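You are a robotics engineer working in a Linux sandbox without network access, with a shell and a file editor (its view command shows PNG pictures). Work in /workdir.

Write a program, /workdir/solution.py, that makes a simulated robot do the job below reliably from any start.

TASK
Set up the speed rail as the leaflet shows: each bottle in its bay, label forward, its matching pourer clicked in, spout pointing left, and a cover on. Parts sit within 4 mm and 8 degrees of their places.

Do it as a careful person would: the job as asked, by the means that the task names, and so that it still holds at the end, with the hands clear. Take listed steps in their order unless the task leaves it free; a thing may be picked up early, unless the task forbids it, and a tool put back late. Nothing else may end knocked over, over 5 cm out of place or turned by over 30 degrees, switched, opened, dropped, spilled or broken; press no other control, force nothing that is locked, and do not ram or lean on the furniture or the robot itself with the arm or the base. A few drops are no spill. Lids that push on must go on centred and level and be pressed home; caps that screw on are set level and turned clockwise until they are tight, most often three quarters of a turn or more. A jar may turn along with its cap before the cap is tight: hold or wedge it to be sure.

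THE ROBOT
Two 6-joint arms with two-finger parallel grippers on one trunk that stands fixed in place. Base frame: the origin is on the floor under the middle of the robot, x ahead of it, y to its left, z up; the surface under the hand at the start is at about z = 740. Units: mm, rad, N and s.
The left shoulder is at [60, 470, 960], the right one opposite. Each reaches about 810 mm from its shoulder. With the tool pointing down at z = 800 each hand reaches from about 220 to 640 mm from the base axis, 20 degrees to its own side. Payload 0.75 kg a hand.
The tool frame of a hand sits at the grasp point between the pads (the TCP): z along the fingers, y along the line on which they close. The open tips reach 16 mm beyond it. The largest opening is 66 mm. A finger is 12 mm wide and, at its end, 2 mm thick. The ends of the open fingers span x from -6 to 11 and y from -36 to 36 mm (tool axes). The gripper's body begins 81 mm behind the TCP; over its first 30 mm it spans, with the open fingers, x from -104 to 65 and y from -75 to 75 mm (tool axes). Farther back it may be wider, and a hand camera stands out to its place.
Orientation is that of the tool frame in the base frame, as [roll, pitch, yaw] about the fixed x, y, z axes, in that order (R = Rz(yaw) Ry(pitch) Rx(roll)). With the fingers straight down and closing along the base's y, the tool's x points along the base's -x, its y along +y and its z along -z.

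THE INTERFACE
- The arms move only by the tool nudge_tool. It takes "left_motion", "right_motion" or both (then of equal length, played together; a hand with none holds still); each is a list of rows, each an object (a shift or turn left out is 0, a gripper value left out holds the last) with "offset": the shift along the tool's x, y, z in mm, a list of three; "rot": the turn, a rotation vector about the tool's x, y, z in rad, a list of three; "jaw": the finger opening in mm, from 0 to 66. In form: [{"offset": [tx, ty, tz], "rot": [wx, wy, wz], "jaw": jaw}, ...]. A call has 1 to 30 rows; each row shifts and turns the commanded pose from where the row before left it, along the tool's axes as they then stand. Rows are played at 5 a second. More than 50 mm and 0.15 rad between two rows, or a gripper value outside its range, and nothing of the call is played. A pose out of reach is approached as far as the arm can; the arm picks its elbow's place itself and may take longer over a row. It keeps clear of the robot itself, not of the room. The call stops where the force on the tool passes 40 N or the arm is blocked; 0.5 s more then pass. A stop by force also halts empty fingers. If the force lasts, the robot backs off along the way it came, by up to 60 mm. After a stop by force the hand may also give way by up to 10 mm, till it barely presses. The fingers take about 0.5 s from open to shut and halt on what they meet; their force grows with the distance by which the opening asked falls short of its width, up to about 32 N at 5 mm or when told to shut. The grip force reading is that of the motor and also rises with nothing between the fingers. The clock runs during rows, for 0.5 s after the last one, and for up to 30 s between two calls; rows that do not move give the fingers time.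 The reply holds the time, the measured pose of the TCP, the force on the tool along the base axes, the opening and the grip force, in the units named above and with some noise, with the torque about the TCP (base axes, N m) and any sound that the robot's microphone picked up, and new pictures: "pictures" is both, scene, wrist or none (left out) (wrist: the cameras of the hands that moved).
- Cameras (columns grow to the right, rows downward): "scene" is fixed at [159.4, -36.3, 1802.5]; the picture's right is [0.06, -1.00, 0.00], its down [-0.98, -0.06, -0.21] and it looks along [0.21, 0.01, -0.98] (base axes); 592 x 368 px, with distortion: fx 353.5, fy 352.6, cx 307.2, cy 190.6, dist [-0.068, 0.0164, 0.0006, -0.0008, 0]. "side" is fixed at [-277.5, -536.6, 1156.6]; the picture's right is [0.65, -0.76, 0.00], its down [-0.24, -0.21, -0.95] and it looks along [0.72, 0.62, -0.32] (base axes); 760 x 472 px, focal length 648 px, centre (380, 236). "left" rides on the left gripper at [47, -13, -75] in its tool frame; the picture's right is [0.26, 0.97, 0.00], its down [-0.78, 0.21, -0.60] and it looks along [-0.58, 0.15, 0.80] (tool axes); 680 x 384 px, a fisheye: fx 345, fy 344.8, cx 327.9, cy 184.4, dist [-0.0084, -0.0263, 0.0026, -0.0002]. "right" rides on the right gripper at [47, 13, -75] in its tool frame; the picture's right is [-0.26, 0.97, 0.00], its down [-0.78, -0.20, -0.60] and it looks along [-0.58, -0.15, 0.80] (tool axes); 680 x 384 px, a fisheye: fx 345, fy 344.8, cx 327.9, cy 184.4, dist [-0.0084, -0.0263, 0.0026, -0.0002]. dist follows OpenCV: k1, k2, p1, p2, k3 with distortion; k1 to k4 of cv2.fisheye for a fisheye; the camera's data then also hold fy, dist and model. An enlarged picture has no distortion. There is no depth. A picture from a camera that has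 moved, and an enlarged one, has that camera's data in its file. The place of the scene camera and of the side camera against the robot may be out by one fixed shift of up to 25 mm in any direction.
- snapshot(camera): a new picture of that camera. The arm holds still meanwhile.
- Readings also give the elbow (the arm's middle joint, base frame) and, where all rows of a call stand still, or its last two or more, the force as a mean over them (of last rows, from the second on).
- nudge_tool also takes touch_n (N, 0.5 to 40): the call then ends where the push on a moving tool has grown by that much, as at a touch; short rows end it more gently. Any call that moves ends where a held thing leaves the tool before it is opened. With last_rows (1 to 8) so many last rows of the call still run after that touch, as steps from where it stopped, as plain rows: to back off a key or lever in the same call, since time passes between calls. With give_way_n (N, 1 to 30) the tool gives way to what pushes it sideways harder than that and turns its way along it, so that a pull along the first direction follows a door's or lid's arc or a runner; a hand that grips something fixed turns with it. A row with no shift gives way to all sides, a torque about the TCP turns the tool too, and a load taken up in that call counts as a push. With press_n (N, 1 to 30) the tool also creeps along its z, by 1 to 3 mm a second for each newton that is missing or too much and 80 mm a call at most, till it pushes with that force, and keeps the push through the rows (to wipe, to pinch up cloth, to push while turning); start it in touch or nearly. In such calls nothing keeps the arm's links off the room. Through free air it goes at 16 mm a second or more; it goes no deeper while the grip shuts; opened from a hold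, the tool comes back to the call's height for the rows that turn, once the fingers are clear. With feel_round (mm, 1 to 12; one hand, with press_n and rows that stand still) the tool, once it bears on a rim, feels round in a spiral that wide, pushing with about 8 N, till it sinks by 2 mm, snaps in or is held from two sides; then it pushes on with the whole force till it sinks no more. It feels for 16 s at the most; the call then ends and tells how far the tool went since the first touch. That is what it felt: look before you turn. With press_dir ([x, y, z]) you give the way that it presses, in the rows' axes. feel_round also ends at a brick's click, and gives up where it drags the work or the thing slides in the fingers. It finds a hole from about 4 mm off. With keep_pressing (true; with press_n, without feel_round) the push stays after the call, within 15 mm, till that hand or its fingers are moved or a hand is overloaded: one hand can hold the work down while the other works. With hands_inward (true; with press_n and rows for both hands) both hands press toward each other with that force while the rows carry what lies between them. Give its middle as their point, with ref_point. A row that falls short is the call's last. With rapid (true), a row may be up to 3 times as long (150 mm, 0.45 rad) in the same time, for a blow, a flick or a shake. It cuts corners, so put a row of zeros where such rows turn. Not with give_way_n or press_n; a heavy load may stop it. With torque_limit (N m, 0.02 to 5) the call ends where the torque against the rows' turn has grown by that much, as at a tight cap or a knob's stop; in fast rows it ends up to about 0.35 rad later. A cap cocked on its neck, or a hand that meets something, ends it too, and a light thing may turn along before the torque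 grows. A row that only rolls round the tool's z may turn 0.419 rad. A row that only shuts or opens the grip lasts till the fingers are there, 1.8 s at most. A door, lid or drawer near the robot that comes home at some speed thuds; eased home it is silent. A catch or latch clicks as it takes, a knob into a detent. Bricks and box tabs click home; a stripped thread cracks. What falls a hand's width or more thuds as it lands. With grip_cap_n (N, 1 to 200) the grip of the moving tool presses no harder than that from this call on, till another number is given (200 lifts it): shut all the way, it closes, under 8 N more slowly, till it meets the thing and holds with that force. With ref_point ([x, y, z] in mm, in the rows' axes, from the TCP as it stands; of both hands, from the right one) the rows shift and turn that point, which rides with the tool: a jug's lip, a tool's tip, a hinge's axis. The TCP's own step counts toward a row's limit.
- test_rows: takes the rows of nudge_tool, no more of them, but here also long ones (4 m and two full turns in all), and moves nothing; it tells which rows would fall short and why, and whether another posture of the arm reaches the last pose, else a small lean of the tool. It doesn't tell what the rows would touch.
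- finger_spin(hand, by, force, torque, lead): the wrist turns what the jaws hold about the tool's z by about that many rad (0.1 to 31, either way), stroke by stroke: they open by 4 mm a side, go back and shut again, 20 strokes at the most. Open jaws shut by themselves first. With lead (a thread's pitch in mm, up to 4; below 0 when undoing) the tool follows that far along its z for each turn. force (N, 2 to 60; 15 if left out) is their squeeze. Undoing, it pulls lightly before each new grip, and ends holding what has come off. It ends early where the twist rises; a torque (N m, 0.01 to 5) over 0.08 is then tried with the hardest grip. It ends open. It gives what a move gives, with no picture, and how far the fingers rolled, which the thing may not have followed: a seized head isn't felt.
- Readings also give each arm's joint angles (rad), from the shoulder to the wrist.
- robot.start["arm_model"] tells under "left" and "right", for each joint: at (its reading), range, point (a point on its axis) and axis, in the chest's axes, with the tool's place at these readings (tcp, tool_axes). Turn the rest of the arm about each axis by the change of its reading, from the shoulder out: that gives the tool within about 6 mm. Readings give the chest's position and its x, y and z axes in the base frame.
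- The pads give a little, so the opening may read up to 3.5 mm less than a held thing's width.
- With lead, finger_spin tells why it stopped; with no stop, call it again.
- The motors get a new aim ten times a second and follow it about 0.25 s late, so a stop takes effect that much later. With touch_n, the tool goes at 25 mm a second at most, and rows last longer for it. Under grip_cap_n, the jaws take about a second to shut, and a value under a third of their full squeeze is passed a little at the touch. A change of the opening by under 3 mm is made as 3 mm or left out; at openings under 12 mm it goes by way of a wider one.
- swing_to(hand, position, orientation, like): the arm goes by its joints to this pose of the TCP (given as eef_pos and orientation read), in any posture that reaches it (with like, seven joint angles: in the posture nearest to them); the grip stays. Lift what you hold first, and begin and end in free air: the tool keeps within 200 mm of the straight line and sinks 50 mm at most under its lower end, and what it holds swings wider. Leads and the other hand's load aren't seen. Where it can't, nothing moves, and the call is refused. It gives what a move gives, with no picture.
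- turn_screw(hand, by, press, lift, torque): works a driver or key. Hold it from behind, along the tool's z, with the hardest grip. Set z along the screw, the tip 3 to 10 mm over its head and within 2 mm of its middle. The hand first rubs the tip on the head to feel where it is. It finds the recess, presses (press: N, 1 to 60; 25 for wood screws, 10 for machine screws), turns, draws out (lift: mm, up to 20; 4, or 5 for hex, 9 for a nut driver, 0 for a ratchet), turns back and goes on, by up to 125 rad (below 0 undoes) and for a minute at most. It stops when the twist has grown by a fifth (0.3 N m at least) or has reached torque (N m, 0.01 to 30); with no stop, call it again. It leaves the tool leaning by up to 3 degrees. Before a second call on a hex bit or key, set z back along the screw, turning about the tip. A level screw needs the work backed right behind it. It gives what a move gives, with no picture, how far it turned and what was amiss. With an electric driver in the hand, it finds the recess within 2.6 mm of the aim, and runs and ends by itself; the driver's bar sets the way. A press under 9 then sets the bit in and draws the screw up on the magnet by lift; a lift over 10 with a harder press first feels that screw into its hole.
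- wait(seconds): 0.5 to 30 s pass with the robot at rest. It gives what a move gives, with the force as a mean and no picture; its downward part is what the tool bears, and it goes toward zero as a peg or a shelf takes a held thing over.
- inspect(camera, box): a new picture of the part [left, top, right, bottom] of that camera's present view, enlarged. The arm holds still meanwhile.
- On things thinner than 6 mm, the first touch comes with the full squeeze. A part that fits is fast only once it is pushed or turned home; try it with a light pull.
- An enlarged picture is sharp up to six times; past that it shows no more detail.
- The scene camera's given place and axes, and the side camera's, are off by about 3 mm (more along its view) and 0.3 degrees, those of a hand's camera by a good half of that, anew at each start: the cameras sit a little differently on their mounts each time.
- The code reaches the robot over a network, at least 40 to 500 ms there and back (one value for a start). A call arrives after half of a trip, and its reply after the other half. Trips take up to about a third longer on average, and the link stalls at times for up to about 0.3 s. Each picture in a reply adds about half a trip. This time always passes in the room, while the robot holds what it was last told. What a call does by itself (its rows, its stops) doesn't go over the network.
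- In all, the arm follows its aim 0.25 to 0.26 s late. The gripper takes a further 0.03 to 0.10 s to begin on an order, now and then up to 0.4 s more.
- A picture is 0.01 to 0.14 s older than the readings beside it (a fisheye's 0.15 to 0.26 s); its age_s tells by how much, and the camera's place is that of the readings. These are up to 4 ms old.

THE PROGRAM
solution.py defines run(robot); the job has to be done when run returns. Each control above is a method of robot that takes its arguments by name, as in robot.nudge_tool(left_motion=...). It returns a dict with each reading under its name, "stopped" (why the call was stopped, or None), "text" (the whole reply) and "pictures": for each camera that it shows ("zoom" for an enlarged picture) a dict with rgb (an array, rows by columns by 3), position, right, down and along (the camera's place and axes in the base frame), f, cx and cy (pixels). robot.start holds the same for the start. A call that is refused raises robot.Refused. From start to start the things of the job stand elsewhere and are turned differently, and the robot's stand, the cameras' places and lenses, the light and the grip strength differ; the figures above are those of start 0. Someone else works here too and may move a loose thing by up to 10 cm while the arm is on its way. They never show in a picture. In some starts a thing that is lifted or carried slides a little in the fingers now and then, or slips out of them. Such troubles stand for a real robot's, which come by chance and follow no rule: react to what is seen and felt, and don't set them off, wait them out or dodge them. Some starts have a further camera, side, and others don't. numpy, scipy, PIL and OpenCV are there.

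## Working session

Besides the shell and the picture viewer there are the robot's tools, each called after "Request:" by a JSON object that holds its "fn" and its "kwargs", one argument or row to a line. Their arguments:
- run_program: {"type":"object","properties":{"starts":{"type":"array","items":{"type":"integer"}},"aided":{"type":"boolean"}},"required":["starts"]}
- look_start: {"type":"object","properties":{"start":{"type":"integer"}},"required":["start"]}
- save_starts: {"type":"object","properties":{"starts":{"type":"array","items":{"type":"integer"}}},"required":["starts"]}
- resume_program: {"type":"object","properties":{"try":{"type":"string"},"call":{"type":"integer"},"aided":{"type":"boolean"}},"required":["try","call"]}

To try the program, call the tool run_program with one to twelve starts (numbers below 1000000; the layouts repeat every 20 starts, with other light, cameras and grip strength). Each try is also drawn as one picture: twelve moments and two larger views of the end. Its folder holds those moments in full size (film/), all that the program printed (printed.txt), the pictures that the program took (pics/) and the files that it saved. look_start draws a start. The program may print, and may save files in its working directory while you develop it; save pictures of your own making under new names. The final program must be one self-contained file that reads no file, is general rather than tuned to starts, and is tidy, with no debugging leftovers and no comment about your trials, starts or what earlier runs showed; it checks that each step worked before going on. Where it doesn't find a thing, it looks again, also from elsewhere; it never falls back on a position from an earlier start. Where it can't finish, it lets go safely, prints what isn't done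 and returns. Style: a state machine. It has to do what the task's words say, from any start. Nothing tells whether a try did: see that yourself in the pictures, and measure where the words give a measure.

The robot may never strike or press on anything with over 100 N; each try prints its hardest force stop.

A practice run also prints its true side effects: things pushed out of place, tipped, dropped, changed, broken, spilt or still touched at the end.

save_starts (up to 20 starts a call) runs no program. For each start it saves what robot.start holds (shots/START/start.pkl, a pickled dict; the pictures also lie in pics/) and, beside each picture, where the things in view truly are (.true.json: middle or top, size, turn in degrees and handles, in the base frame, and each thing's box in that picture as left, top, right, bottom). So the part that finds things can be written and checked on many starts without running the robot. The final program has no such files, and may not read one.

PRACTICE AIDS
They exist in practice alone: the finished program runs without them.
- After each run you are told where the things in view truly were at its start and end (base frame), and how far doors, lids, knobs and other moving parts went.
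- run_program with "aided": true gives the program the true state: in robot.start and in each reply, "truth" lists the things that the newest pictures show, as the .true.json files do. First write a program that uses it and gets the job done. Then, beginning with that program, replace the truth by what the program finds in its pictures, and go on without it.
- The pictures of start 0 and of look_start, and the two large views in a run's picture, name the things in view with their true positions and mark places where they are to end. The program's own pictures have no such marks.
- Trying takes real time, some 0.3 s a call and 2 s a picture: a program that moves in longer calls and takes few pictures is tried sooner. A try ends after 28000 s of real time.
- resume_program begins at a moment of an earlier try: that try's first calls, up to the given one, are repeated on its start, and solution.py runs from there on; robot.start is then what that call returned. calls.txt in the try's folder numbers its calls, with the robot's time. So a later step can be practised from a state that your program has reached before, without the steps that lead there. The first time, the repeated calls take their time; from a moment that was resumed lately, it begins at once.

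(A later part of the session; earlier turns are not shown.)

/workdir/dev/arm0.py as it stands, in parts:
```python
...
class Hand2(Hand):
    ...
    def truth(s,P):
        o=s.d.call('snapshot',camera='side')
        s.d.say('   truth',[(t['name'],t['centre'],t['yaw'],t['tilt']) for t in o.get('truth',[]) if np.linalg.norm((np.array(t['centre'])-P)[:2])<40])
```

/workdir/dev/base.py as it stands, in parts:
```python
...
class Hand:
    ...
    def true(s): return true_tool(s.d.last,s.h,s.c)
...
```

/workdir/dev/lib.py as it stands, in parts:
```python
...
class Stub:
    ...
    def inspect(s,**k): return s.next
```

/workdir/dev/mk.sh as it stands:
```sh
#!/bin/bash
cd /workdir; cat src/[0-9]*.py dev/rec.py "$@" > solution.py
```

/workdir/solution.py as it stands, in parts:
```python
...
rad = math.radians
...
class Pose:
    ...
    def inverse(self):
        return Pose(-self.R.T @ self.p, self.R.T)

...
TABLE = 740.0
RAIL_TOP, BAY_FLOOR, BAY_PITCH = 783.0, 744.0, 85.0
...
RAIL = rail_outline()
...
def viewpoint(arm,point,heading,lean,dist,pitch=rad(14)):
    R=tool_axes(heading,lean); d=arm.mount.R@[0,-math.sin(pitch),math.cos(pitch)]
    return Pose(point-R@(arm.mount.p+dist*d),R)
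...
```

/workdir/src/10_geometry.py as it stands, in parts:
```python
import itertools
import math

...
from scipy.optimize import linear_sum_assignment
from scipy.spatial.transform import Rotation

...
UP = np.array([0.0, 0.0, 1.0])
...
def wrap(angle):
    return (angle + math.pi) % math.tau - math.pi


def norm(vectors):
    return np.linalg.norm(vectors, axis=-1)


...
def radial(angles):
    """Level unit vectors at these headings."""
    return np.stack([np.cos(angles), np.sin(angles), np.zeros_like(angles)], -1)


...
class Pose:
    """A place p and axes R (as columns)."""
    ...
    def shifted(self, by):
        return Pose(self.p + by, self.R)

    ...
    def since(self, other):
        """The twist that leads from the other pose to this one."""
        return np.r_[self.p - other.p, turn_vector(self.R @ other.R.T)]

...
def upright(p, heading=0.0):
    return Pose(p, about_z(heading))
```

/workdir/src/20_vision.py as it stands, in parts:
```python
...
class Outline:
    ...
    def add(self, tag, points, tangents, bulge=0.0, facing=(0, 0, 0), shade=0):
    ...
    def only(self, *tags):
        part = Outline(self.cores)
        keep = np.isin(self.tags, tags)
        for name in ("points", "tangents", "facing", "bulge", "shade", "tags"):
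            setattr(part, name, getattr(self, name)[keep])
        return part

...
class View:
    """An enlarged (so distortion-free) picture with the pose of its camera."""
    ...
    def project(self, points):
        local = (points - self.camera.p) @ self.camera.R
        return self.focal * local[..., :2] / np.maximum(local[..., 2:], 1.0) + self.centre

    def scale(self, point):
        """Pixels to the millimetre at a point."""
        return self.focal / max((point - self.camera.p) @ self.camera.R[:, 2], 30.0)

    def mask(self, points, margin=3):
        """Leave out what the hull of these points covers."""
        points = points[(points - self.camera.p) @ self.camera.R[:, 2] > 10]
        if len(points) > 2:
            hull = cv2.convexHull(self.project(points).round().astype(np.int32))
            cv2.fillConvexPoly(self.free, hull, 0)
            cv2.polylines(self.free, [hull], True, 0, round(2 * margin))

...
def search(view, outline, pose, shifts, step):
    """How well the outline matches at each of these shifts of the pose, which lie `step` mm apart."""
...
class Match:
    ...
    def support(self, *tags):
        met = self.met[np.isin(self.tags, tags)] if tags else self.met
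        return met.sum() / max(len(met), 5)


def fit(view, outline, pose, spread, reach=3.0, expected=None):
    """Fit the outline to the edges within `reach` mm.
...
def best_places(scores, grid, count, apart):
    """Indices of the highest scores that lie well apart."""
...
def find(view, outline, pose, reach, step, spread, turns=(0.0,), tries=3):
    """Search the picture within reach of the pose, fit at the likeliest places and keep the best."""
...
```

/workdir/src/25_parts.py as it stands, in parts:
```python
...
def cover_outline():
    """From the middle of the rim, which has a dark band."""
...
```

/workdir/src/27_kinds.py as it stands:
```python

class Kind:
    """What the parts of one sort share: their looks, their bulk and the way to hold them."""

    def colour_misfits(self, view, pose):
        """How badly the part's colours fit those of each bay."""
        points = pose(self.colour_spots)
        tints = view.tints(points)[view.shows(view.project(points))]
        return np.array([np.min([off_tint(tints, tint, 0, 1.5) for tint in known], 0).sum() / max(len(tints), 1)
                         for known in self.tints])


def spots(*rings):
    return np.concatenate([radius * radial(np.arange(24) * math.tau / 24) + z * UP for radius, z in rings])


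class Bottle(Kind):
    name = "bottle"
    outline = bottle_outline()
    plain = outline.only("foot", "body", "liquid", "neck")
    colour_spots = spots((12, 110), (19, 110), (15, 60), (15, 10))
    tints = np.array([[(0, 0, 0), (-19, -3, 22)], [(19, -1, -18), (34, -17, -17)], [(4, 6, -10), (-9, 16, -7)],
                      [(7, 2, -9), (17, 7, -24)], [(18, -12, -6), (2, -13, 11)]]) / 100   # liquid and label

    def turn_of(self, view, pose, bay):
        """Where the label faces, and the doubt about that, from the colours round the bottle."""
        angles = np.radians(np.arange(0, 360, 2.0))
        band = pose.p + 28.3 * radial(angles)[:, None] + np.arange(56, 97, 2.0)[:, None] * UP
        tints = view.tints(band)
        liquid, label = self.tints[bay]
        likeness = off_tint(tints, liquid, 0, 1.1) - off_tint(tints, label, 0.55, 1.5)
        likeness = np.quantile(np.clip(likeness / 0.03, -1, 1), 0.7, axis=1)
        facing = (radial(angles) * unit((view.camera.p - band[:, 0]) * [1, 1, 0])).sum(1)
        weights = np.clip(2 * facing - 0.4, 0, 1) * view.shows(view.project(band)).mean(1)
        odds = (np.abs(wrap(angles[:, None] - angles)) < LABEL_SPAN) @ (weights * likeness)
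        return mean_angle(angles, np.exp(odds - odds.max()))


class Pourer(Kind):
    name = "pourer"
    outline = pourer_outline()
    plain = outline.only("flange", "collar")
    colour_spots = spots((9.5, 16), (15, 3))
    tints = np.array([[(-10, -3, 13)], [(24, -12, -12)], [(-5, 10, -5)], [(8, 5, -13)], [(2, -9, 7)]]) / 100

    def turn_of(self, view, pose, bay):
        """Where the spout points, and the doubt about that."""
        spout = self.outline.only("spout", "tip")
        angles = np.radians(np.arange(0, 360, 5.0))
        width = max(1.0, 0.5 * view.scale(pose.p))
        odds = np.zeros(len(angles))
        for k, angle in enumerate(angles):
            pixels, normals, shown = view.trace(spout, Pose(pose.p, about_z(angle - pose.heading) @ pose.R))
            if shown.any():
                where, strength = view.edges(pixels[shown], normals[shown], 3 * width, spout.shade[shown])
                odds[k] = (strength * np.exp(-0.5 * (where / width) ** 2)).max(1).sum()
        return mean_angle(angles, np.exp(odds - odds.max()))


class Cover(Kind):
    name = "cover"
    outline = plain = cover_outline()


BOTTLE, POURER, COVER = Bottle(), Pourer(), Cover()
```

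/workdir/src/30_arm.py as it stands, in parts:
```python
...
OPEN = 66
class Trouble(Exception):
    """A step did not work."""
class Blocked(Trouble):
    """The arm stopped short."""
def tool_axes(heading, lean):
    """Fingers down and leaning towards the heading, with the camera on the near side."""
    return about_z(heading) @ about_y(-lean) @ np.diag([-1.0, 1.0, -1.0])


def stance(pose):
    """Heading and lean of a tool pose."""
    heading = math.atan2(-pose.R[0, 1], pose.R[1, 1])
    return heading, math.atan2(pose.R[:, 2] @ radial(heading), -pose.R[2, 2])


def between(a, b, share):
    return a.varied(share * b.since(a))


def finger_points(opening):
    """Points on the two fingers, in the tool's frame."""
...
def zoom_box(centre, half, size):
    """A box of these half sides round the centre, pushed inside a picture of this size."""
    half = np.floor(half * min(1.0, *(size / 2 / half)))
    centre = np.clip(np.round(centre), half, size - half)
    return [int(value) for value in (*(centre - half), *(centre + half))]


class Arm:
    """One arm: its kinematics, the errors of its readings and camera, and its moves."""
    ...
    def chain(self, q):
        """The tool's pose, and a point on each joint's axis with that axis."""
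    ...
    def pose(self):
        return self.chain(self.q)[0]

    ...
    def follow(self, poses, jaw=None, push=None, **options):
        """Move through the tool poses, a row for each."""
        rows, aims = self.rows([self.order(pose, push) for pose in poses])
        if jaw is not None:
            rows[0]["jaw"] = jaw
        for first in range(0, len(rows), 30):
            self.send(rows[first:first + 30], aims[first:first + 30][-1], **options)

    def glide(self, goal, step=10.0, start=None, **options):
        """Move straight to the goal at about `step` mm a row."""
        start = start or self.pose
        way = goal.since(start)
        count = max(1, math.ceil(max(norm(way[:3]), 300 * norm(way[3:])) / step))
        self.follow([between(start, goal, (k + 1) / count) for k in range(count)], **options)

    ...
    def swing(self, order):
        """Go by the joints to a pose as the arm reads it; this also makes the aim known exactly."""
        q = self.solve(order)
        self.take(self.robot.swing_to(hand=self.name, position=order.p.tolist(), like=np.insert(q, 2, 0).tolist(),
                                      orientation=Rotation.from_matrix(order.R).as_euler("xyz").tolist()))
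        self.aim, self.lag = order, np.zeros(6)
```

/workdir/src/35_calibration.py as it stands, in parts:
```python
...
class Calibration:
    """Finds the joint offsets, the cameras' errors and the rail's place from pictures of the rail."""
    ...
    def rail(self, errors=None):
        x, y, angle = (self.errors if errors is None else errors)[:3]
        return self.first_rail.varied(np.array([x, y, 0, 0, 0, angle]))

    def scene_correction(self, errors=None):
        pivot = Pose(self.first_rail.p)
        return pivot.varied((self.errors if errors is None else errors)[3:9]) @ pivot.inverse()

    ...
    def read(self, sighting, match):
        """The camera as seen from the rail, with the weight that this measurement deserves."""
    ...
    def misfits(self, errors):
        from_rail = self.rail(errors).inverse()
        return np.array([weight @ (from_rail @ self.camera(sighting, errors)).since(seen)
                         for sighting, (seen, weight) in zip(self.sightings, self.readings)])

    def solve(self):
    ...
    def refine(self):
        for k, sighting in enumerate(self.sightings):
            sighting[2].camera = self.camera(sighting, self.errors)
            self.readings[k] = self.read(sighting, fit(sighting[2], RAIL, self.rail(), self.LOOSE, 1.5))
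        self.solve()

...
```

```bash
cd /workdir; python - <<'E'
p='/workdir/src/27_kinds.py'; s=open(p).read()
s=s.replace('''    """What the parts of one sort share: their looks, their bulk and the way to hold them."""

''','''    """What the parts of one sort share.

    bulk: (radius, top) of the upright cylinders that hold it; bottom: its lowest point;
    grip: the height where it is held, by this point of the tool (pad), coming in with this
    opening; width and squeeze: of the closed grip; lift: how far it goes straight in and out;
    seat and facing: its height and heading in the finished rail.
    """

    def hold(self, pose, heading, lean):
        """The tool's pose for holding the part."""
        axes = tool_axes(heading, lean)
        return Pose(pose([0, 0, self.grip]) - axes @ self.pad, axes)

    def solids(self, place):
        return [(*place[:2], 0, 0, 0, radius, place[2] + top) for radius, top in self.bulk]

    def hull(self):
        """Points on the part's outside."""
        ends = [self.bottom] + [top for _, top in self.bulk]
        return spots(*[(radius, z) for (radius, top), low in zip(self.bulk, ends)
                       for z in np.linspace(low, top, 2 + int((top - low) / 30))], count=10)

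''')
s=s.replace('''def spots(*rings):
    return np.concatenate([radius * radial(np.arange(24) * math.tau / 24) + z * UP for radius, z in rings])


''','')
s=s.replace('''class Kind:''','''def spots(*rings, count=24):
    return np.concatenate([radius * radial(np.arange(count) * math.tau / count) + z * UP for radius, z in rings])


class Kind:''')
s=s.replace('''    name = "bottle"
''','''    name = "bottle"
    bulk, bottom = ((28, 120), (21, 131), (14, 160)), 0
    grip, pad, opening, width, squeeze, lift = 150, (3, 0, 4), 52, 26, 200, 55
    seat, facing = BAY_FLOOR, math.pi
''')
s=s.replace('''    name = "pourer"
''','''    name = "pourer"
    bulk, bottom = ((17, 3.2), (13, 16.2), (7, 38), (11, 58)), -24
    grip, pad, opening, width, squeeze, lift = 11.5, (3, 0, 10), 35, 24, 200, 36
    seat, facing = BAY_FLOOR + 160, math.pi / 2
''')
s=s.replace('''    name = "cover"
''','''    name = "cover"
    bulk, bottom = ((16.5, 62),), 0
    grip, pad, opening, width, squeeze, lift = 36, (3, 0, 4), 48, 31, 14, 65
    seat, facing = BAY_FLOOR + 163.2, None
''')
s=s.replace("[[(0, 0, 0), (-19","[[(-0.5, 1, -0.5), (-19")
s+='''

class Part:
    def __init__(self, kind, bay):
        self.kind, self.bay = kind, bay
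        self.pose = None          # None while it is not found
        self.doubt = math.pi      # about its heading
        self.in_bay = self.done = False

    def __str__(self):
        return f"{DRINKS[self.bay]} {self.kind.name}"
'''
open(p,'w').write(s)
E
cat > src/40_bench.py <<'E'


# ----------------------------------------------------------------- the bench

DECK = (-126, 0, 0, 300, 900, 0, 845)   # the robot's own, as a solid


def gaps(points, solids):
    """Distances from points to upright solids (x, y, heading, half x, half y, rounding, top)."""
    x, y, heading, half_x, half_y, rounding, top = np.array(solids, np.float32).T
    points = points.astype(np.float32)[..., None]
    dx, dy, above = points[..., 0, :] - x, points[..., 1, :] - y, points[..., 2, :] - top
    along = np.maximum(np.abs(dx * np.cos(heading) + dy * np.sin(heading)) - half_x, 0)
    across = np.maximum(np.abs(dy * np.cos(heading) - dx * np.sin(heading)) - half_y, 0)
    beside = np.sqrt(along ** 2 + across ** 2) - rounding
    return np.sqrt(np.maximum(beside, 0) ** 2 + np.maximum(above, 0) ** 2) + np.minimum(np.maximum(beside, above), 0)


def slab(pose, x, y, half_x, half_y, top):
    return (*pose([x, y, 0])[:2], pose.heading, half_x, half_y, 0, top)


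def corners(solid):
    x, y, heading, half_x, half_y, rounding, top = solid
    out = radial(np.radians(np.arange(15, 360, 30.0)))
    rim = upright((x, y, 0), heading)(np.sign(out) * [half_x, half_y, 0] + rounding * out)
    return np.r_[rim + TABLE * UP, rim + top * UP]


class Bench:
    """Where everything stands, as the overhead camera finds it."""

    LEVEL = [10, 10, 1.0, 0.003, 0.003, 0.05]   # the doubt about something that stands on the table

    def __init__(self, robot):
        self.robot = robot
        self.correction = Pose()
        self.rail = self.leaflet = self.block = None
        self.parts = [Part(kind, bay) for kind in (BOTTLE, POURER, COVER) for bay in range(len(DRINKS))]

    def of(self, kind):
        return [part for part in self.parts if part.kind is kind]

    def goal(self, part):
        """Where the part belongs: in its bay, or on the part under it."""
        kind = part.kind
        if kind is BOTTLE:
            place = self.rail([0, BAY_PITCH * (2 - part.bay), 0])
        else:
            place = self.under(part).pose.p
        return upright([*place[:2], kind.seat], self.rail.heading + (kind.facing or 0))

    def under(self, part):
        return self.of(BOTTLE if part.kind is POURER else POURER)[part.bay]

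    def holes(self):
        return [self.block([0, HOLE_PITCH * k, 0]) for k in range(-2, 3)] if self.block else []

    def fixtures(self):
        solids = [slab(self.rail, 0, 0, 40, 215, RAIL_TOP), slab(self.rail, 0, 0, 12, 235, TABLE + 8),
                  slab(self.rail, 0, 930, 400, 500, TABLE + 110)]   # the last is the set next door
        for share in np.arange(8) / 8:
            solids.append(slab(self.leaflet, LEAFLET_DEPTH, 0, LEAFLET_DEPTH * (1 - share), LEAFLET_WIDTH / 2,
                               TABLE + LEAFLET_HEIGHT * (share + 1 / 8)))
        return solids + ([slab(self.block, 0, 0, 22, 128, BLOCK_TOP)] if self.block else [])

    def solids(self, without=()):
        standing = [part for part in self.parts if part.pose and part not in without]
        return [DECK, (0, 0, 0, 2000, 2000, 0, TABLE), *self.fixtures(),
                *(solid for part in standing for solid in part.kind.solids(part.pose.p))]

    # looking from above

    def look(self, point, radius):
        whole = View(self.robot.start["pictures"]["scene"], self.correction)
        half = radius * whole.scale(point) * whole.size / whole.size[1]
        box = zoom_box(whole.project(point), np.maximum(half, whole.size / 12), whole.size)
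        return View(self.robot.inspect(camera="scene", box=box)["pictures"]["zoom"], self.correction)

    def find_rail(self):
        middle = upright([500, 0, RAIL_TOP])
        loose = [20, 20, 20, 0.006, 0.006, 0.05]
        for radius, turns in ((340, 10), (480, 40)):
            match = find(self.look(middle.p, radius), RAIL, middle, 0.7 * radius, 6, loose, np.radians(range(-turns, turns + 1, 2)))
            view = self.look(match.pose.p, 230)
            match = fit(view, RAIL, match.pose, loose, 10)
            if match.support() > 0.4:
                self.rail = match.pose
                return view
        raise Trouble("the rail is not in sight")

    def find_leaflet(self):
        behind = self.rail @ Pose([130, 0, TABLE - RAIL_TOP])
        view = self.look(behind([80, 0, 130]), 330)
        match = find(view, LEAFLET, behind, 130, 7, [20, 20, 5, 0.01, 0.03, 0.1], np.radians(range(-20, 21, 2)))
        self.leaflet = upright(match.pose.p, match.pose.heading) if match.support() > 0.4 else behind.shifted([-50, 0, 0])

    def find_block(self):
        if self.block:
            view = self.look(self.block.p, 150)
            match = fit(view, BLOCK, self.block, self.LEVEL, 2)
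        if not self.block or match.support() < 0.5:
            front = self.rail @ Pose([-150, 50, BLOCK_TOP - RAIL_TOP])
            view = self.look(front.p, 330)
            view.mask(corners(self.fixtures()[0]))
            match = find(view, BLOCK, front, 270, 6, self.LEVEL, np.radians(range(-60, 61, 4)))
            view = self.look(match.pose.p, 150)
            match = fit(view, BLOCK, match.pose, self.LEVEL, 5)
        self.block = upright([*match.pose.p[:2], BLOCK_TOP], match.pose.heading) if match.support() > 0.4 else None
        return view

    def standing(self, kind, views, count):
        """The best matches for parts that stand on the table, each with the picture that shows it."""
        grid = self.rail(np.array([(x, y, TABLE - RAIL_TOP) for x in range(-280, 260, 3) for y in range(-390, 460, 3)]))
        middles = grid + kind.grip / 2 * UP
        owners = np.argmin([np.abs(view.project(middles) / view.size - 0.5).max(1) for view in views], 0)
        scores = np.zeros(len(grid))
        for k in np.unique(owners):
            scores[owners == k] = search(views[k], kind.plain, Pose(), grid[owners == k], 3)
        found = [(views[owners[k]], fit(views[owners[k]], kind.plain, Pose(grid[k]), self.LEVEL, 4))
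                 for k in best_places(scores, grid, count + 2, 2 * kind.bulk[0][0] - 4) if scores[k] > kind.least_score]
        return [(view, match) for view, match in found if match.support() > kind.least_support][:count]

    def assign(self, parts, found):
        """Tell which match is which part, by colour and by where the parts stood before."""
        costs = np.zeros((len(found), len(parts)))
        for row, (view, match) in zip(costs, found):
            row += [min(norm(match.pose.p - part.pose.p), 100) / 1e4 if part.pose else 0.01 for part in parts]
            if parts[0].kind is not COVER:
                row += parts[0].kind.colour_misfits(view, match.pose)[[part.bay for part in parts]]
        matches = {parts[column]: found[row][1] for row, column in zip(*linear_sum_assignment(costs))}
        for part in parts:
            if part not in matches:
                part.pose = None
            elif not part.pose or norm(matches[part].pose.p - part.pose.p) > 6:
                part.pose, part.doubt = upright(matches[part].pose.p), math.pi
                if part.kind is not COVER:
                    view = self.look(part.pose([0, 0, part.kind.grip / 2]), 80)
                    place = fit(view, part.kind.plain, part.pose, self.LEVEL, 2).pose.p
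                    heading, part.doubt = part.kind.turn_of(view, upright(place), part.bay)
                    part.pose = upright(place, heading)

    def survey(self, views=None):
        """Find the parts that are not in the rail yet, in these pictures or from above."""
        loose = {kind: [part for part in self.of(kind) if not part.in_bay] for kind in (BOTTLE, POURER, COVER)}
        view = self.find_block()
        pourers = [fit(view, POURER.plain, Pose(hole), self.LEVEL, 3) for hole in self.holes()]
        self.assign(loose[POURER], [(view, match) for match in pourers if match.support("flange") > 0.4])
        views = views or [self.look(self.rail([x, y, 0]), 170) for x in (-180, 0, 180) for y in (-260, 30, 320)]
        for kind in (BOTTLE, COVER):
            if loose[kind]:
                hiding = [solid for part in self.parts if part.pose and (part.in_bay or part.kind is not kind and kind is COVER)
                          for solid in part.kind.solids(part.pose.p)]
                for view, solid in itertools.product(views, self.fixtures()[:2] + self.fixtures()[3:] + hiding):
                    view.mask(corners(solid))
                self.assign(loose[kind], self.standing(kind, views, len(loose[kind])))
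E
python - <<'E'
p='/workdir/src/27_kinds.py'; s=open(p).read()
s=s.replace('''    plain = outline.only("foot", "body", "liquid", "neck")
''','''    plain = outline.only("foot", "body", "liquid", "neck")
    least_score, least_support = 0.18, 0.42
''')
s=s.replace('''    outline = plain = cover_outline()
''','''    outline = cover_outline()
    plain = outline.only("band", "wall", "top")
    least_score, least_support = 0.24, 0.28
''')
open(p,'w').write(s)
E
```

```text
(no output)
```

```bash
cd /workdir; cat > src/50_plan.py <<'E'


# ------------------------------------------------------------------ planning

LEANS = np.radians([0, 12, 24, 34, 44, 54])
HEADINGS = np.radians(np.arange(0, 360, 10))
SHIFTED = (np.arange(len(HEADINGS))[:, None] + np.arange(len(HEADINGS))) % len(HEADINGS)
BACK_OFF = 60.0
MOVE_COST, NO_WAY = 8.0, 1000.0
HAND_BALLS = np.array([(x, y, -85.5, 13) for x in (-4, 13) for y in range(-64, 65, 16)]
                      + [(46, y, -85, 18) for y in (-20, 0, 20)]
                      + [(-14, 0, -114, 30), (-50, 0, -112, 24), (-80, 0, -110, 32)]
                      + [(-10, 0, z, 42) for z in (-150, -180, -210)])


def hand_balls(opening, stride=1):
    """The hand as centres and radii in the tool's frame."""
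    fingers = np.concatenate(finger_points(opening))[::stride]
    return np.r_[fingers, HAND_BALLS[:, :3]], np.r_[np.full(len(fingers), stride - 1.0), HAND_BALLS[:, 3]]


def backed(pose, by=BACK_OFF):
    return pose.shifted(-by * pose.R[:, 2])


def stance_pose(values):
    return Pose(values[:3], tool_axes(*values[3:]))


class Router:
    """Finds free ways for one arm. Its nodes are x, y, z, heading and lean."""

    METRIC = np.array([1, 1, 1, 200, 200])

    def __init__(self, arm, solids, opening, load=None):
        self.arm, self.solids, self.loaded = arm, solids, load is not None
        self.centres, self.radii = hand_balls(opening, 4)
        if self.loaded:
            self.centres, self.radii = np.r_[self.centres, load], np.r_[self.radii, np.zeros(len(load))]

    def node(self, pose):
        heading, lean = stance(pose)
        bearing = math.atan2(*(pose.p - self.arm.shoulder)[1::-1])
        return np.array([*pose.p, bearing + wrap(heading - bearing), lean])

    def room(self, pose):
        """The joints' leeway, and the arm's distance from each solid."""
        q = self.arm.solve(pose)
        room = (gaps(pose(self.centres), self.solids) - self.radii[:, None]).min(0)
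        if q is not None:
            forearm = np.linspace(*self.arm.chain(q)[1][2:4], 7)
            room = np.minimum(room, gaps(forearm, self.solids).min(0) - 50)
        return self.arm.leeway(q), room

    def route(self, start, goal):
        ends = np.array([self.node(start), self.node(goal)])
        limits = [self.room(stance_pose(end)) for end in ends]
        for margin in (45, 22, 10):
            def free(node):
                leeway, room = self.room(stance_pose(node))
                eased = [limit[1] - 1 + 0.3 * max(0, norm(node[:3] - end[:3]) - 50) for end, limit in zip(ends, limits)]
                return leeway > min(0.09, *(limit[0] - 0.01 for limit in limits)) and (room > np.minimum(margin, np.minimum(*eased))).all()

            nodes = self.search(np.array([*ends, *filter(free, self.detours(ends))]), free)
            if nodes is not None:
                return nodes
        raise Blocked("no free way")

    def detours(self, ends):
        random = np.random.default_rng(0)
        raised = [end + [0, 0, rise, 0, 0] for end in ends for rise in (40, 80, 130, 190, 260)]
        shares = random.uniform(-0.1, 1.1, (120, 1))
        scattered = ends[0] + shares * (ends[1] - ends[0]) + random.normal(size=(120, 5)) * [70, 70, 0, 0.4, 0.2]
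        scattered[:, 2] = random.uniform(ends[:, 2].min(), 1150, 120)
        if self.loaded:
            scattered[:, 4] = ends[:, 4].mean()
        return np.r_[raised, scattered]

    def search(self, nodes, free):
        """The shortest way from the first node to the second; legs are checked only as needed."""
        lengths = norm((nodes[:, None] - nodes) * self.METRIC)
        costs, checked = lengths + 60, set()
        for _ in range(250):
            before = dijkstra(costs, indices=1, return_predecessors=True)[1]
            if before[0] < 0:
                break
            way = [0]
            while way[-1] != 1:
                way.append(before[way[-1]])
            for a, b in itertools.pairwise(way):
                if (a, b) not in checked:
                    steps = np.linspace(nodes[a], nodes[b], int(lengths[a, b] / 15) + 2)[1:-1]
                    if not all(map(free, [*steps[2::4], *np.delete(steps, np.s_[2::4], 0)])):
                        costs[a, b] = costs[b, a] = np.inf
                        break
                    checked.add((a, b))
            else:
                return nodes[way]
        return None


class Station:
    """A place for a part, and how well each arm can hold the part there at each lean and heading."""

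    def __init__(self, arms, kind, place, groups, shunned, offset=0.0):
        self.place, self.offset = place, offset
        holds = [kind.hold(Pose(place), heading + offset, lean) for lean in LEANS for heading in HEADINGS]
        centres, radii = hand_balls(kind.opening)
        effort = np.full((len(arms), len(holds)), NO_WAY)
        for (a, arm), (k, hold) in itertools.product(enumerate(arms), enumerate(holds)):
            q = arm.solve(hold)
            if arm.leeway(q) > 0.04:
                leeway = min(arm.leeway(arm.solve(pose)) for pose in (hold, backed(hold), hold.shifted(kind.lift * UP)))
                heading, lean = stance(hold)
                if leeway > 0.04:
                    effort[a, k] = (0.2 / leeway) ** 2 + 4 * (lean - 0.3) ** 2
                if place[0] < 330 and (gaps(arm.chain(q - arm.errors[:6])[0](centres), [DECK])[:, 0] < radii).any():
                    effort[a, k] += 25
                for other, pose in shunned:
                    if other is arm and norm(pose.p - hold.p) < 30 and norm(pose.since(hold)[3:]) < 0.35:
                        effort[a, k] += 25
        self.effort = effort.reshape(len(arms), len(LEANS), -1)
        usable = np.flatnonzero(effort.min(0) < NO_WAY)
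        hands = np.array([np.r_[holds[k](centres), backed(holds[k])(centres[::3])] for k in usable])
        room = np.full((len(groups), len(holds)), 99.0)
        for row, solids in zip(room, groups):
            near = [solid for solid in solids if gaps(place - 300 * UP, [solid])[0] < 300]
            if near and len(usable):
                row[usable] = (gaps(hands, near).min(2) - np.r_[radii, radii[::3]]).min(1)
            if solids is not groups[0] and near and gaps(place - 300 * UP, near).min() < kind.bulk[0][0] + 2:
                row[:] = 0
        self.room = room.reshape(len(groups), len(LEANS), -1)

    def costs(self, groups):
        room = self.room[groups].min(0)
        return (self.effort + np.where(room > 1.5, (14 / np.maximum(room, 1.5)) ** 2, NO_WAY)).reshape(-1, len(HEADINGS))


class Move:
    """One trip of a part: the arm, its stance at the start, and the part's pose at the end."""

    def __init__(self, part, arm, heading, lean, target, to_bay):
        self.part, self.arm, self.heading, self.lean = part, arm, heading, lean
        self.target, self.to_bay = target, to_bay


class Planner:
    """Chooses the order of the parts of one kind, and the moves that bring each to its place.

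    A part may have to be set down on the way, to change hands or to be turned further.
    The solids come in groups: what stays, each part where it is, each part where it belongs.
    """

    def __init__(self, bench, arms, parts, shunned):
        self.bench, self.arms, self.parts, self.kind = bench, arms, parts, parts[0].kind
        self.goals = [bench.goal(part) for part in parts]
        places = [part.pose.p for part in parts] + [goal.p for goal in self.goals]
        groups = [bench.solids(without=parts)] + [self.kind.solids(place) for place in places]
        offsets = [0] * len(parts) + [goal.heading - part.pose.heading for part, goal in zip(parts, self.goals)]
        stations = [Station(arms, self.kind, place, groups, shunned, offset)
                    for place, offset in itertools.zip_longest(places + self.spots(), offsets, fillvalue=0)]
        self.stations, self.stops = stations[:len(places)], stations[len(places):]
        self.order = functools.cache(self.order)

    def spots(self):
        """Places to set a part down in between."""
        if self.kind is POURER:
            return self.bench.holes()
        grid = self.bench.rail(np.array([(x, y, TABLE - RAIL_TOP) for x in range(-225, -60, 10) for y in range(-300, 300, 10)]))
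        solids = [solid for solid in self.bench.solids() if solid[-1] > TABLE]
        free = gaps(grid, solids).min(1) - self.kind.bulk[0][0]
        stretch = np.max([norm((grid - arm.shoulder)[:, :2]) for arm in self.arms], 0)
        scores = np.where(free > 14, 500 + np.minimum(free, 45) - 0.4 * stretch, 0)
        return [grid[k] for k in best_places(scores, grid, 6, 45) if scores[k] > 0]

    def trip(self, k, left):
        """The cost of getting part k to its goal while these parts are left, and the first move."""
        count = len(self.parts)
        groups = [0] + [1 + j if j in left else 1 + count + j for j in range(count) if j != k]
        stations = [self.stations[count + k], self.stations[k], *self.stops]
        costs = np.array([station.costs(groups) for station in stations])
        turning = MOVE_COST + 0.3 * np.abs(wrap(HEADINGS))
        legs = (costs[:, None, :, None] + costs[:, :, SHIFTED]).min((2, 4)) + turning   # from, to, turn
        if self.kind is POURER:
            legs[0] = NO_WAY   # it is not set into its bottle in between
        rest = np.full((len(stations), len(HEADINGS)), NO_WAY)   # by station and turn so far
        rest[0, :1 if self.kind.facing else None] = 0
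        for _ in range(2):
            rest = np.minimum(rest, (legs[:, :, None] + rest[:, SHIFTED]).min((1, 3)))
        stop, shift = np.unravel_index((legs[1] + rest).argmin(), rest.shape)
        grip, step = np.unravel_index((costs[1] + costs[stop][:, SHIFTED[shift]]).argmin(), costs[1].shape)
        target = upright(stations[stop].place, self.parts[k].pose.heading + HEADINGS[shift] + stations[stop].offset)
        move = Move(self.parts[k], self.arms[grip // len(LEANS)], HEADINGS[step], LEANS[grip % len(LEANS)], target,
                    stop == 0 or stop == 1 and self.parts[k].in_bay)
        return min(NO_WAY, legs[1, stop, shift] + rest[stop, shift]), move

    def order(self, left):
        """The least total cost for the parts left, the cost of the first of them, and its first move."""
        options = []
        for k in left:
            cost, move = self.trip(k, left)
            later = self.order(left - {k})[0] if len(left) > 1 else 0
            options.append((cost + 0.999 * later, cost, move))
        return min(options, key=lambda option: option[0])

    def first_move(self):
        _, cost, move = self.order(frozenset(range(len(self.parts))))
        return move if cost < NO_WAY else None
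E
python - <<'E'
p='/workdir/src/10_geometry.py'; s=open(p).read()
s=s.replace('import itertools\n','import functools\nimport itertools\n').replace('from scipy.spatial','from scipy.sparse.csgraph import dijkstra\nfrom scipy.spatial')
open(p,'w').write(s)
E
python - <<'E'
import json,glob
for k in range(20):
    T=json.load(open(f'/workdir/shots/{k}/pics/000_scene.true.json'))['things']
    S={}
    for f in glob.glob(f'/workdir/shots/{k}/pics/*.true.json'):
        for t in json.load(open(f))['things']: S[(t['name'],tuple(t['centre']))]=t
    print(k,len(S),end='; ')
E
ls dev/*.pkl; grep -n "rail" runs/014_start0/out.txt | head -2
```

```text
0 16; 1 16; 2 16; 3 16; 4 16; 5 16; 6 16; 7 16; 8 16; 9 16; 10 16; 11 16; 12 16; 13 16; 14 16; 15 16; 16 16; 17 16; 18 16; 19 16; dev/cal_004_start0.pkl
dev/cal_004_start4.pkl
dev/shifts012.pkl
3:rail [450.79  47.89 785.32] 0.345125995982777 0.8649401117432811
```

```bash
cd /workdir; python - <<'E'
p='/workdir/src/40_bench.py'; s=open(p).read()
s=s.replace('''DECK = (-126, 0, 0, 300, 900, 0, 845)   # the robot's own, as a solid
''','''DECK = (-126, 0, 0, 300, 900, 0, 845)   # the robot's own deck and arm bases, as solids
ARM_BASES = [(60, y, 0, 0, 0, 80, 1030) for y in (470, -470)]
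''')
s=s.replace("return [DECK, (0, 0","return [DECK, *ARM_BASES, (0, 0")
open(p,'w').write(s)
p='/workdir/src/30_arm.py'; s=open(p).read()
s=s.replace('''    def look(self, point, radius):''','''    def viewpoint(self, point, heading, lean, distance):
        """The tool pose that puts the point into the camera's picture, clear of the fingers."""
        axes = tool_axes(heading, lean)
        sight = self.mount.R @ [0, -math.sin(0.22), math.cos(0.22)]
        return Pose(point - axes @ (self.mount.p + distance * sight), axes)

    def look(self, point, radius):''')
open(p,'w').write(s)
E
cat > src/60_job.py <<'E'


# ------------------------------------------------------------------- the job

class Job:
    """The state machine: each state is a method that returns the next one."""

    def __init__(self, robot):
        self.robot = robot
        self.arms = [Arm(robot, "left"), Arm(robot, "right")]
        self.bench = Bench(robot)
        self.shunned = []   # arms and tool poses that gave trouble

    # getting about

    def travel(self, arm, goal, load=None, without=(), jaw=None):
        """Go to the goal by a free way, easing into each leg and out of it."""
        router = Router(arm, self.bench.solids(without), max(arm.opening, jaw or 0), load)
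        poses = []
        for a, b in itertools.pairwise(router.route(arm.pose, goal)):
            count = math.ceil(norm((b - a) * [1, 1, 1, 300, 300]) / (30 if load is None else 22)) + 1
            poses += [stance_pose(a + (b - a) * (1 - math.cos(math.pi * k / count)) / 2) for k in range(1, count + 1)]
        arm.lag = np.zeros(6)
        arm.follow(poses[:-1] + [goal], jaw)

    def parking(self, arm):
        return Pose([170, 700 * arm.side, 1120], tool_axes(1.1 * arm.side, 0))

    def park(self, arm):
        if norm(arm.pose.p - self.parking(arm).p) > 60:
            self.travel(arm, self.parking(arm))

    def viewpoints(self, arm, points, headings, leans, distance, clear):
        """The tool poses for looking at the points that the arm can reach with room to spare."""
        router = Router(arm, self.bench.solids(), OPEN)
        for point, heading, lean in itertools.product(points, headings, leans):
            pose = arm.viewpoint(point, heading, lean, distance)
            if arm.leeway(arm.solve(pose)) > 0.1 and router.room(pose)[1].min() > clear:
                yield point, pose

    # states

    def prepare(self):
        for arm in self.arms:
            arm.glide(Pose([330, 330 * arm.side, 1120], tool_axes(0, 0)), 40)
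            arm.swing(self.parking(arm))
        view = self.bench.find_rail()
        self.calibration = Calibration(self.arms, view, self.bench.rail)
        self.bench.rail, self.bench.correction = self.calibration.rail(), self.calibration.scene_correction()
        self.bench.find_leaflet()
        self.bench.survey()
        return self.calibrate

    def calibrate(self):
        """Show the rail to each hand's camera from postures that differ as much as they can."""
        bench, calibration = self.bench, self.calibration
        for arm in self.arms:
            points = bench.rail([(0, y * arm.side, 0) for y in (-90, 20, 130)])
            choices = list(self.viewpoints(arm, points, np.radians(range(-100, 61, 20)) * arm.side, LEANS[:4], 300, 65))
            postures = np.array([arm.solve(pose) for _, pose in choices])
            novelty = 9 - 0.01 * norm(postures - postures.mean(0))
            for _ in range(min(12, len(choices))):
                k = novelty.argmax()
                novelty = np.minimum(novelty, norm(postures - postures[k]))
                point, pose = choices[k]
                self.travel(arm, pose)
                arm.rest()
                match = calibration.add(arm, arm.look(point, 300))
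                note("cal", arm.name, len(choices), np.degrees(stance(pose)), match.support(), calibration.count(arm))
                if calibration.count(arm) >= 8:
                    break
            self.park(arm)
        calibration.refine()
        note("cal", norm(calibration.misfits(calibration.errors)), calibration.errors[3:9], [np.degrees(a.errors[:6]) for a in self.arms], [a.errors[6:9] for a in self.arms])
        if min(map(calibration.count, self.arms)) < 4:
            raise Trouble("the hands' cameras did not make out the rail")
        bench.rail, bench.correction = calibration.rail(), calibration.scene_correction()
        bench.find_leaflet()
        bench.block = None
        for part in bench.parts:
            part.pose = None
        return self.survey

    def survey(self):
        self.bench.survey()
E
cat > dev/rec.py <<'E'


import pickle, time, traceback
class Rec:
    """dev: logs every call"""
    def __init__(s, robot):
        global REC; REC=s
        s._r=robot; s.start=robot.start; s.Refused=robot.Refused; s.log=[]; s.f=open('out.txt','w'); s.tag=''; s.extra=[]; s.truth={}; s.n=0
    def __getattr__(s,name):
        def call(**k):
            o=getattr(s._r,name)(**k); s.last=o; s.n+=1
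            s.log.append((name,s.tag,k,{a:b for a,b in o.items() if a!='pictures'}))
            for t in o.get('truth',[]): s.truth[t['name'] if t['name']!='dust cover' else (t['name'],round(t['centre'][0]/8),round(t['centre'][1]/8))]=t
            return o
        return call
    def say(s,*a): print(f'[{s.n}]',*[round(float(x),2) if isinstance(x,(float,np.floating)) else x for x in a],file=s.f,flush=True)
    def save(s): pickle.dump((s.start,s.log,s.extra),open('log.pkl','wb'))
def note(*a): REC.say(*a)
np.set_printoptions(precision=2, suppress=True, linewidth=200)
def pz(p): return None if p is None else (p.p,p.R)
def state_of(job):
    b=job.bench
    return dict(rail=pz(b.rail),leaflet=pz(b.leaflet),block=pz(b.block),corr=pz(b.correction),parts=[(pz(p.pose),p.doubt,p.in_bay,p.done) for p in b.parts],errors=[a.errors for a in job.arms],mounts=[pz(a.mount) for a in job.arms],lens=[a.lens for a in job.arms])
def true_pose(part,T):
    k=part.kind
    if k is COVER:
        c=[t for t in T if t['name']=='dust cover']
        if not c or not part.pose: return None
        t=min(c,key=lambda t:norm(np.array(t['centre'])-part.pose([0,0,31])))
    else:
        nm=DRINKS[part.bay] if k is BOTTLE else ('blue','red','green','yellow','purple')[part.bay]
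        c=[t for t in T if t['name'].startswith(nm) and t['name'].endswith(k.name)]
        if not c: return None
        t=c[0]
    h,a={'bottle':(80,-90),'pourer':(16.7,180),'cover':(31,0)}[k.name]
    p=upright(np.array(t['centre'],float)-[0,0,h],rad(t['yaw']+a)); p.tl=t['tilt']; return p
def vs_truth(part,T=None):
    t=true_pose(part,T or list(REC.truth.values()))
    if t is None or part.pose is None: return f'{part}: {None if part.pose is None else part.pose.p} no truth'
    return f'{part}: {part.pose.p-t.p} {np.degrees(wrap(part.pose.heading-t.heading)) if part.kind.facing else 0:.0f}±{np.degrees(part.doubt):.0f}'
E
cat > dev/e12.py <<'E'
def run(robot):
    robot=Rec(robot); job=Job(robot)
    try:
        st=job.prepare
        while st: t=time.process_time(); n=st.__name__; st=st(); note(n,time.process_time()-t)
        for p in job.bench.parts: note(vs_truth(p))
        b=job.bench; note('rail',b.rail.p,np.degrees(b.rail.heading),'leaflet',b.rail.inverse()(b.leaflet.p),np.degrees(b.leaflet.heading),'block',b.block and b.block.p,robot.truth.get('pourer block',{}).get('centre'))
        pickle.dump((state_of(job),robot.truth),open('state.pkl','wb'))
    except Exception: note(traceback.format_exc())
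    finally: robot.save()
E
dev/mk.sh dev/e12.py; python -c "exec(open('solution.py').read())"; python -m pyflakes solution.py 2>&1 | head
```

```text
python3.13: No module named pyflakes
```

Request:
{"fn": "run_program", "kwargs": {
  "starts": [4],
  "aided": true
}}

```text
start 4: the program ran to its end; ended at 143 s after 102 calls; force stops 0; side effects: none; picture: runs/015_start4/film.png
truly, at the start (base frame, mm): gin batch bottle middle [610.0, -226.0, 820.0], turned -145.0 degrees; dust cover middle [436.0, 47.0, 771.0], turned 86.0 degrees; rum batch bottle middle [461.0, 434.0, 820.0], turned 100.0 degrees; dust cover middle [397.0, -52.0, 771.0], turned -167.0 degrees; lime batch bottle middle [445.0, -242.0, 820.0], turned 157.0 degrees; dust cover middle [309.0, 5.0, 771.0], turned 89.0 degrees; syrup batch bottle middle [622.0, 440.0, 820.0], turned 167.0 degrees; dust cover middle [490.0, -171.0, 771.0], turned 99.0 degrees; berry batch bottle middle [365.0, 423.0, 820.0], turned 14.0 degrees; dust cover middle [400.0, -116.0, 771.0], turned 117.0 degrees; blue pourer middle [351.0, 197.0, 789.0], turned -55.0 degrees; red pourer middle [360.0, 93.0, 789.0], turned -135.0 degrees; green pourer middle [341.0, 300.0, 789.0], turned -10.0 degrees; yellow pourer middle [346.0, 249.0, 789.0], turned -85.0 degrees; purple pourer middle [356.0, 145.0, 789.0], turned -105.0 degrees; pourer block middle [351.0, 197.0, 756.0], turned -85.0 degrees
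truly, at the end (base frame, mm): gin batch bottle middle [610.0, -226.0, 820.0], turned -145.0 degrees; dust cover middle [436.0, 47.0, 771.0], turned 86.0 degrees; rum batch bottle middle [461.0, 434.0, 820.0], turned 100.0 degrees; dust cover middle [397.0, -52.0, 771.0], turned -167.0 degrees; lime batch bottle middle [445.0, -242.0, 820.0], turned 157.0 degrees; dust cover middle [309.0, 5.0, 771.0], turned 89.0 degrees; syrup batch bottle middle [622.0, 440.0, 820.0], turned 167.0 degrees; dust cover middle [490.0, -171.0, 771.0], turned 99.0 degrees; berry batch bottle middle [365.0, 423.0, 820.0], turned 14.0 degrees; dust cover middle [400.0, -116.0, 771.0], turned 117.0 degrees; blue pourer middle [351.0, 197.0, 789.0], turned -55.0 degrees; red pourer middle [360.0, 93.0, 789.0], turned -135.0 degrees; green pourer middle [341.0, 300.0, 789.0], turned -10.0 degrees; yellow pourer middle [346.0, 249.0, 789.0], turned -85.0 degrees; purple pourer middle [356.0, 145.0, 789.0], turned -105.0 degrees; ice strainer middle [350.0, 700.0, 765.0], turned 90.0 degrees
```

```bash
cd /workdir; cat runs/015_start4/out.txt; ls runs/015_start4/pics | wc -l; du -sh runs/015_start4; df -h /workdir | tail -1
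```

```text
[28] prepare 4.65
[31] cal left 57 [-40.  12.] 0.81 1
[34] cal left 57 [40. 34.] 0.8 2
[37] cal left 57 [-100.   34.] 0.73 3
[40] cal left 57 [-20.  34.] 0.77 4
[43] cal left 57 [-60.  34.] 0.74 5
[46] cal left 57 [20.  0.] 0.89 6
[49] cal left 57 [-60.   0.] 0.81 7
[52] cal left 57 [-40.  34.] 0.73 8
[57] cal right 19 [40. 24.] 0.77 1
[60] cal right 19 [-20.  34.] 0.72 2
[63] cal right 19 [80. 12.] 0.83 3
[66] cal right 19 [20. 34.] 0.75 4
[69] cal right 19 [60. 34.] 0.79 5
[72] cal right 19 [-0. 24.] 0.77 6
[75] cal right 19 [-0. 12.] 0.83 7
[78] cal right 19 [60. 34.] 0.79 8
[80] cal [1.31 3.66 4.46 8.11 3.82 1.99 4.61 1.84 5.64 4.31 2.88 6.48 2.63 3.2  2.58 6.19 6.16] [-0.38  6.8  -2.78  0.   -0.   -0.01] [array([ 0.52,  0.07, -0.39,  0.28, -0.92, -0.69]), array([ 1.12,  0.63, -0.57, -4.81,  0.67,  3.19])] [array([ 0.61, -1.43, -2.69]), array([-2.11,  0.97, -1.88])]
[81] calibrate 6.87
[102] survey 3.31
[102] gin bottle: [ 1.59 -5.43  1.86] -13±14
[102] rum bottle: [ 3.9  -3.1  -0.35] -3±3
[102] lime bottle: [ 1.3  -5.28 -1.32] -9±11
[102] syrup bottle: [ 4.42 -3.54 -1.14] 5±22
[102] berry bottle: [ 3.44 -2.66  0.32] 6±9
[102] gin pourer: [ 2.49 -4.24  0.38] 0±1
[102] rum pourer: [ 2.75 -4.13  0.63] -4±6
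[102] lime pourer: [ 3.11 -3.23  0.36] 1±2
[102] syrup pourer: [ 2.91 -4.39  0.11] -0±0
[102] berry pourer: [ 2.06 -4.12  0.52] -2±3
[102] gin cover: [ 2.   -4.44 -0.37] 0±180
[102] rum cover: [ 3.43 -4.9   0.05] 0±180
[102] lime cover: [ 2.05 -5.14 -0.14] 0±180
[102] syrup cover: [ 2.44 -4.57  0.04] 0±180
[102] berry cover: [ 1.44 -4.64  0.2 ] 0±180
[102] rail [563.23  84.65 783.  ] -0.21 leaflet [114.31 -85.08 -34.66] -0.73 block [353.42 192.93 772.  ] [351.0, 197.0, 756.0]
132
32M	runs/015_start4
/dev/vda        252G  2.5G   79G   4% /
```

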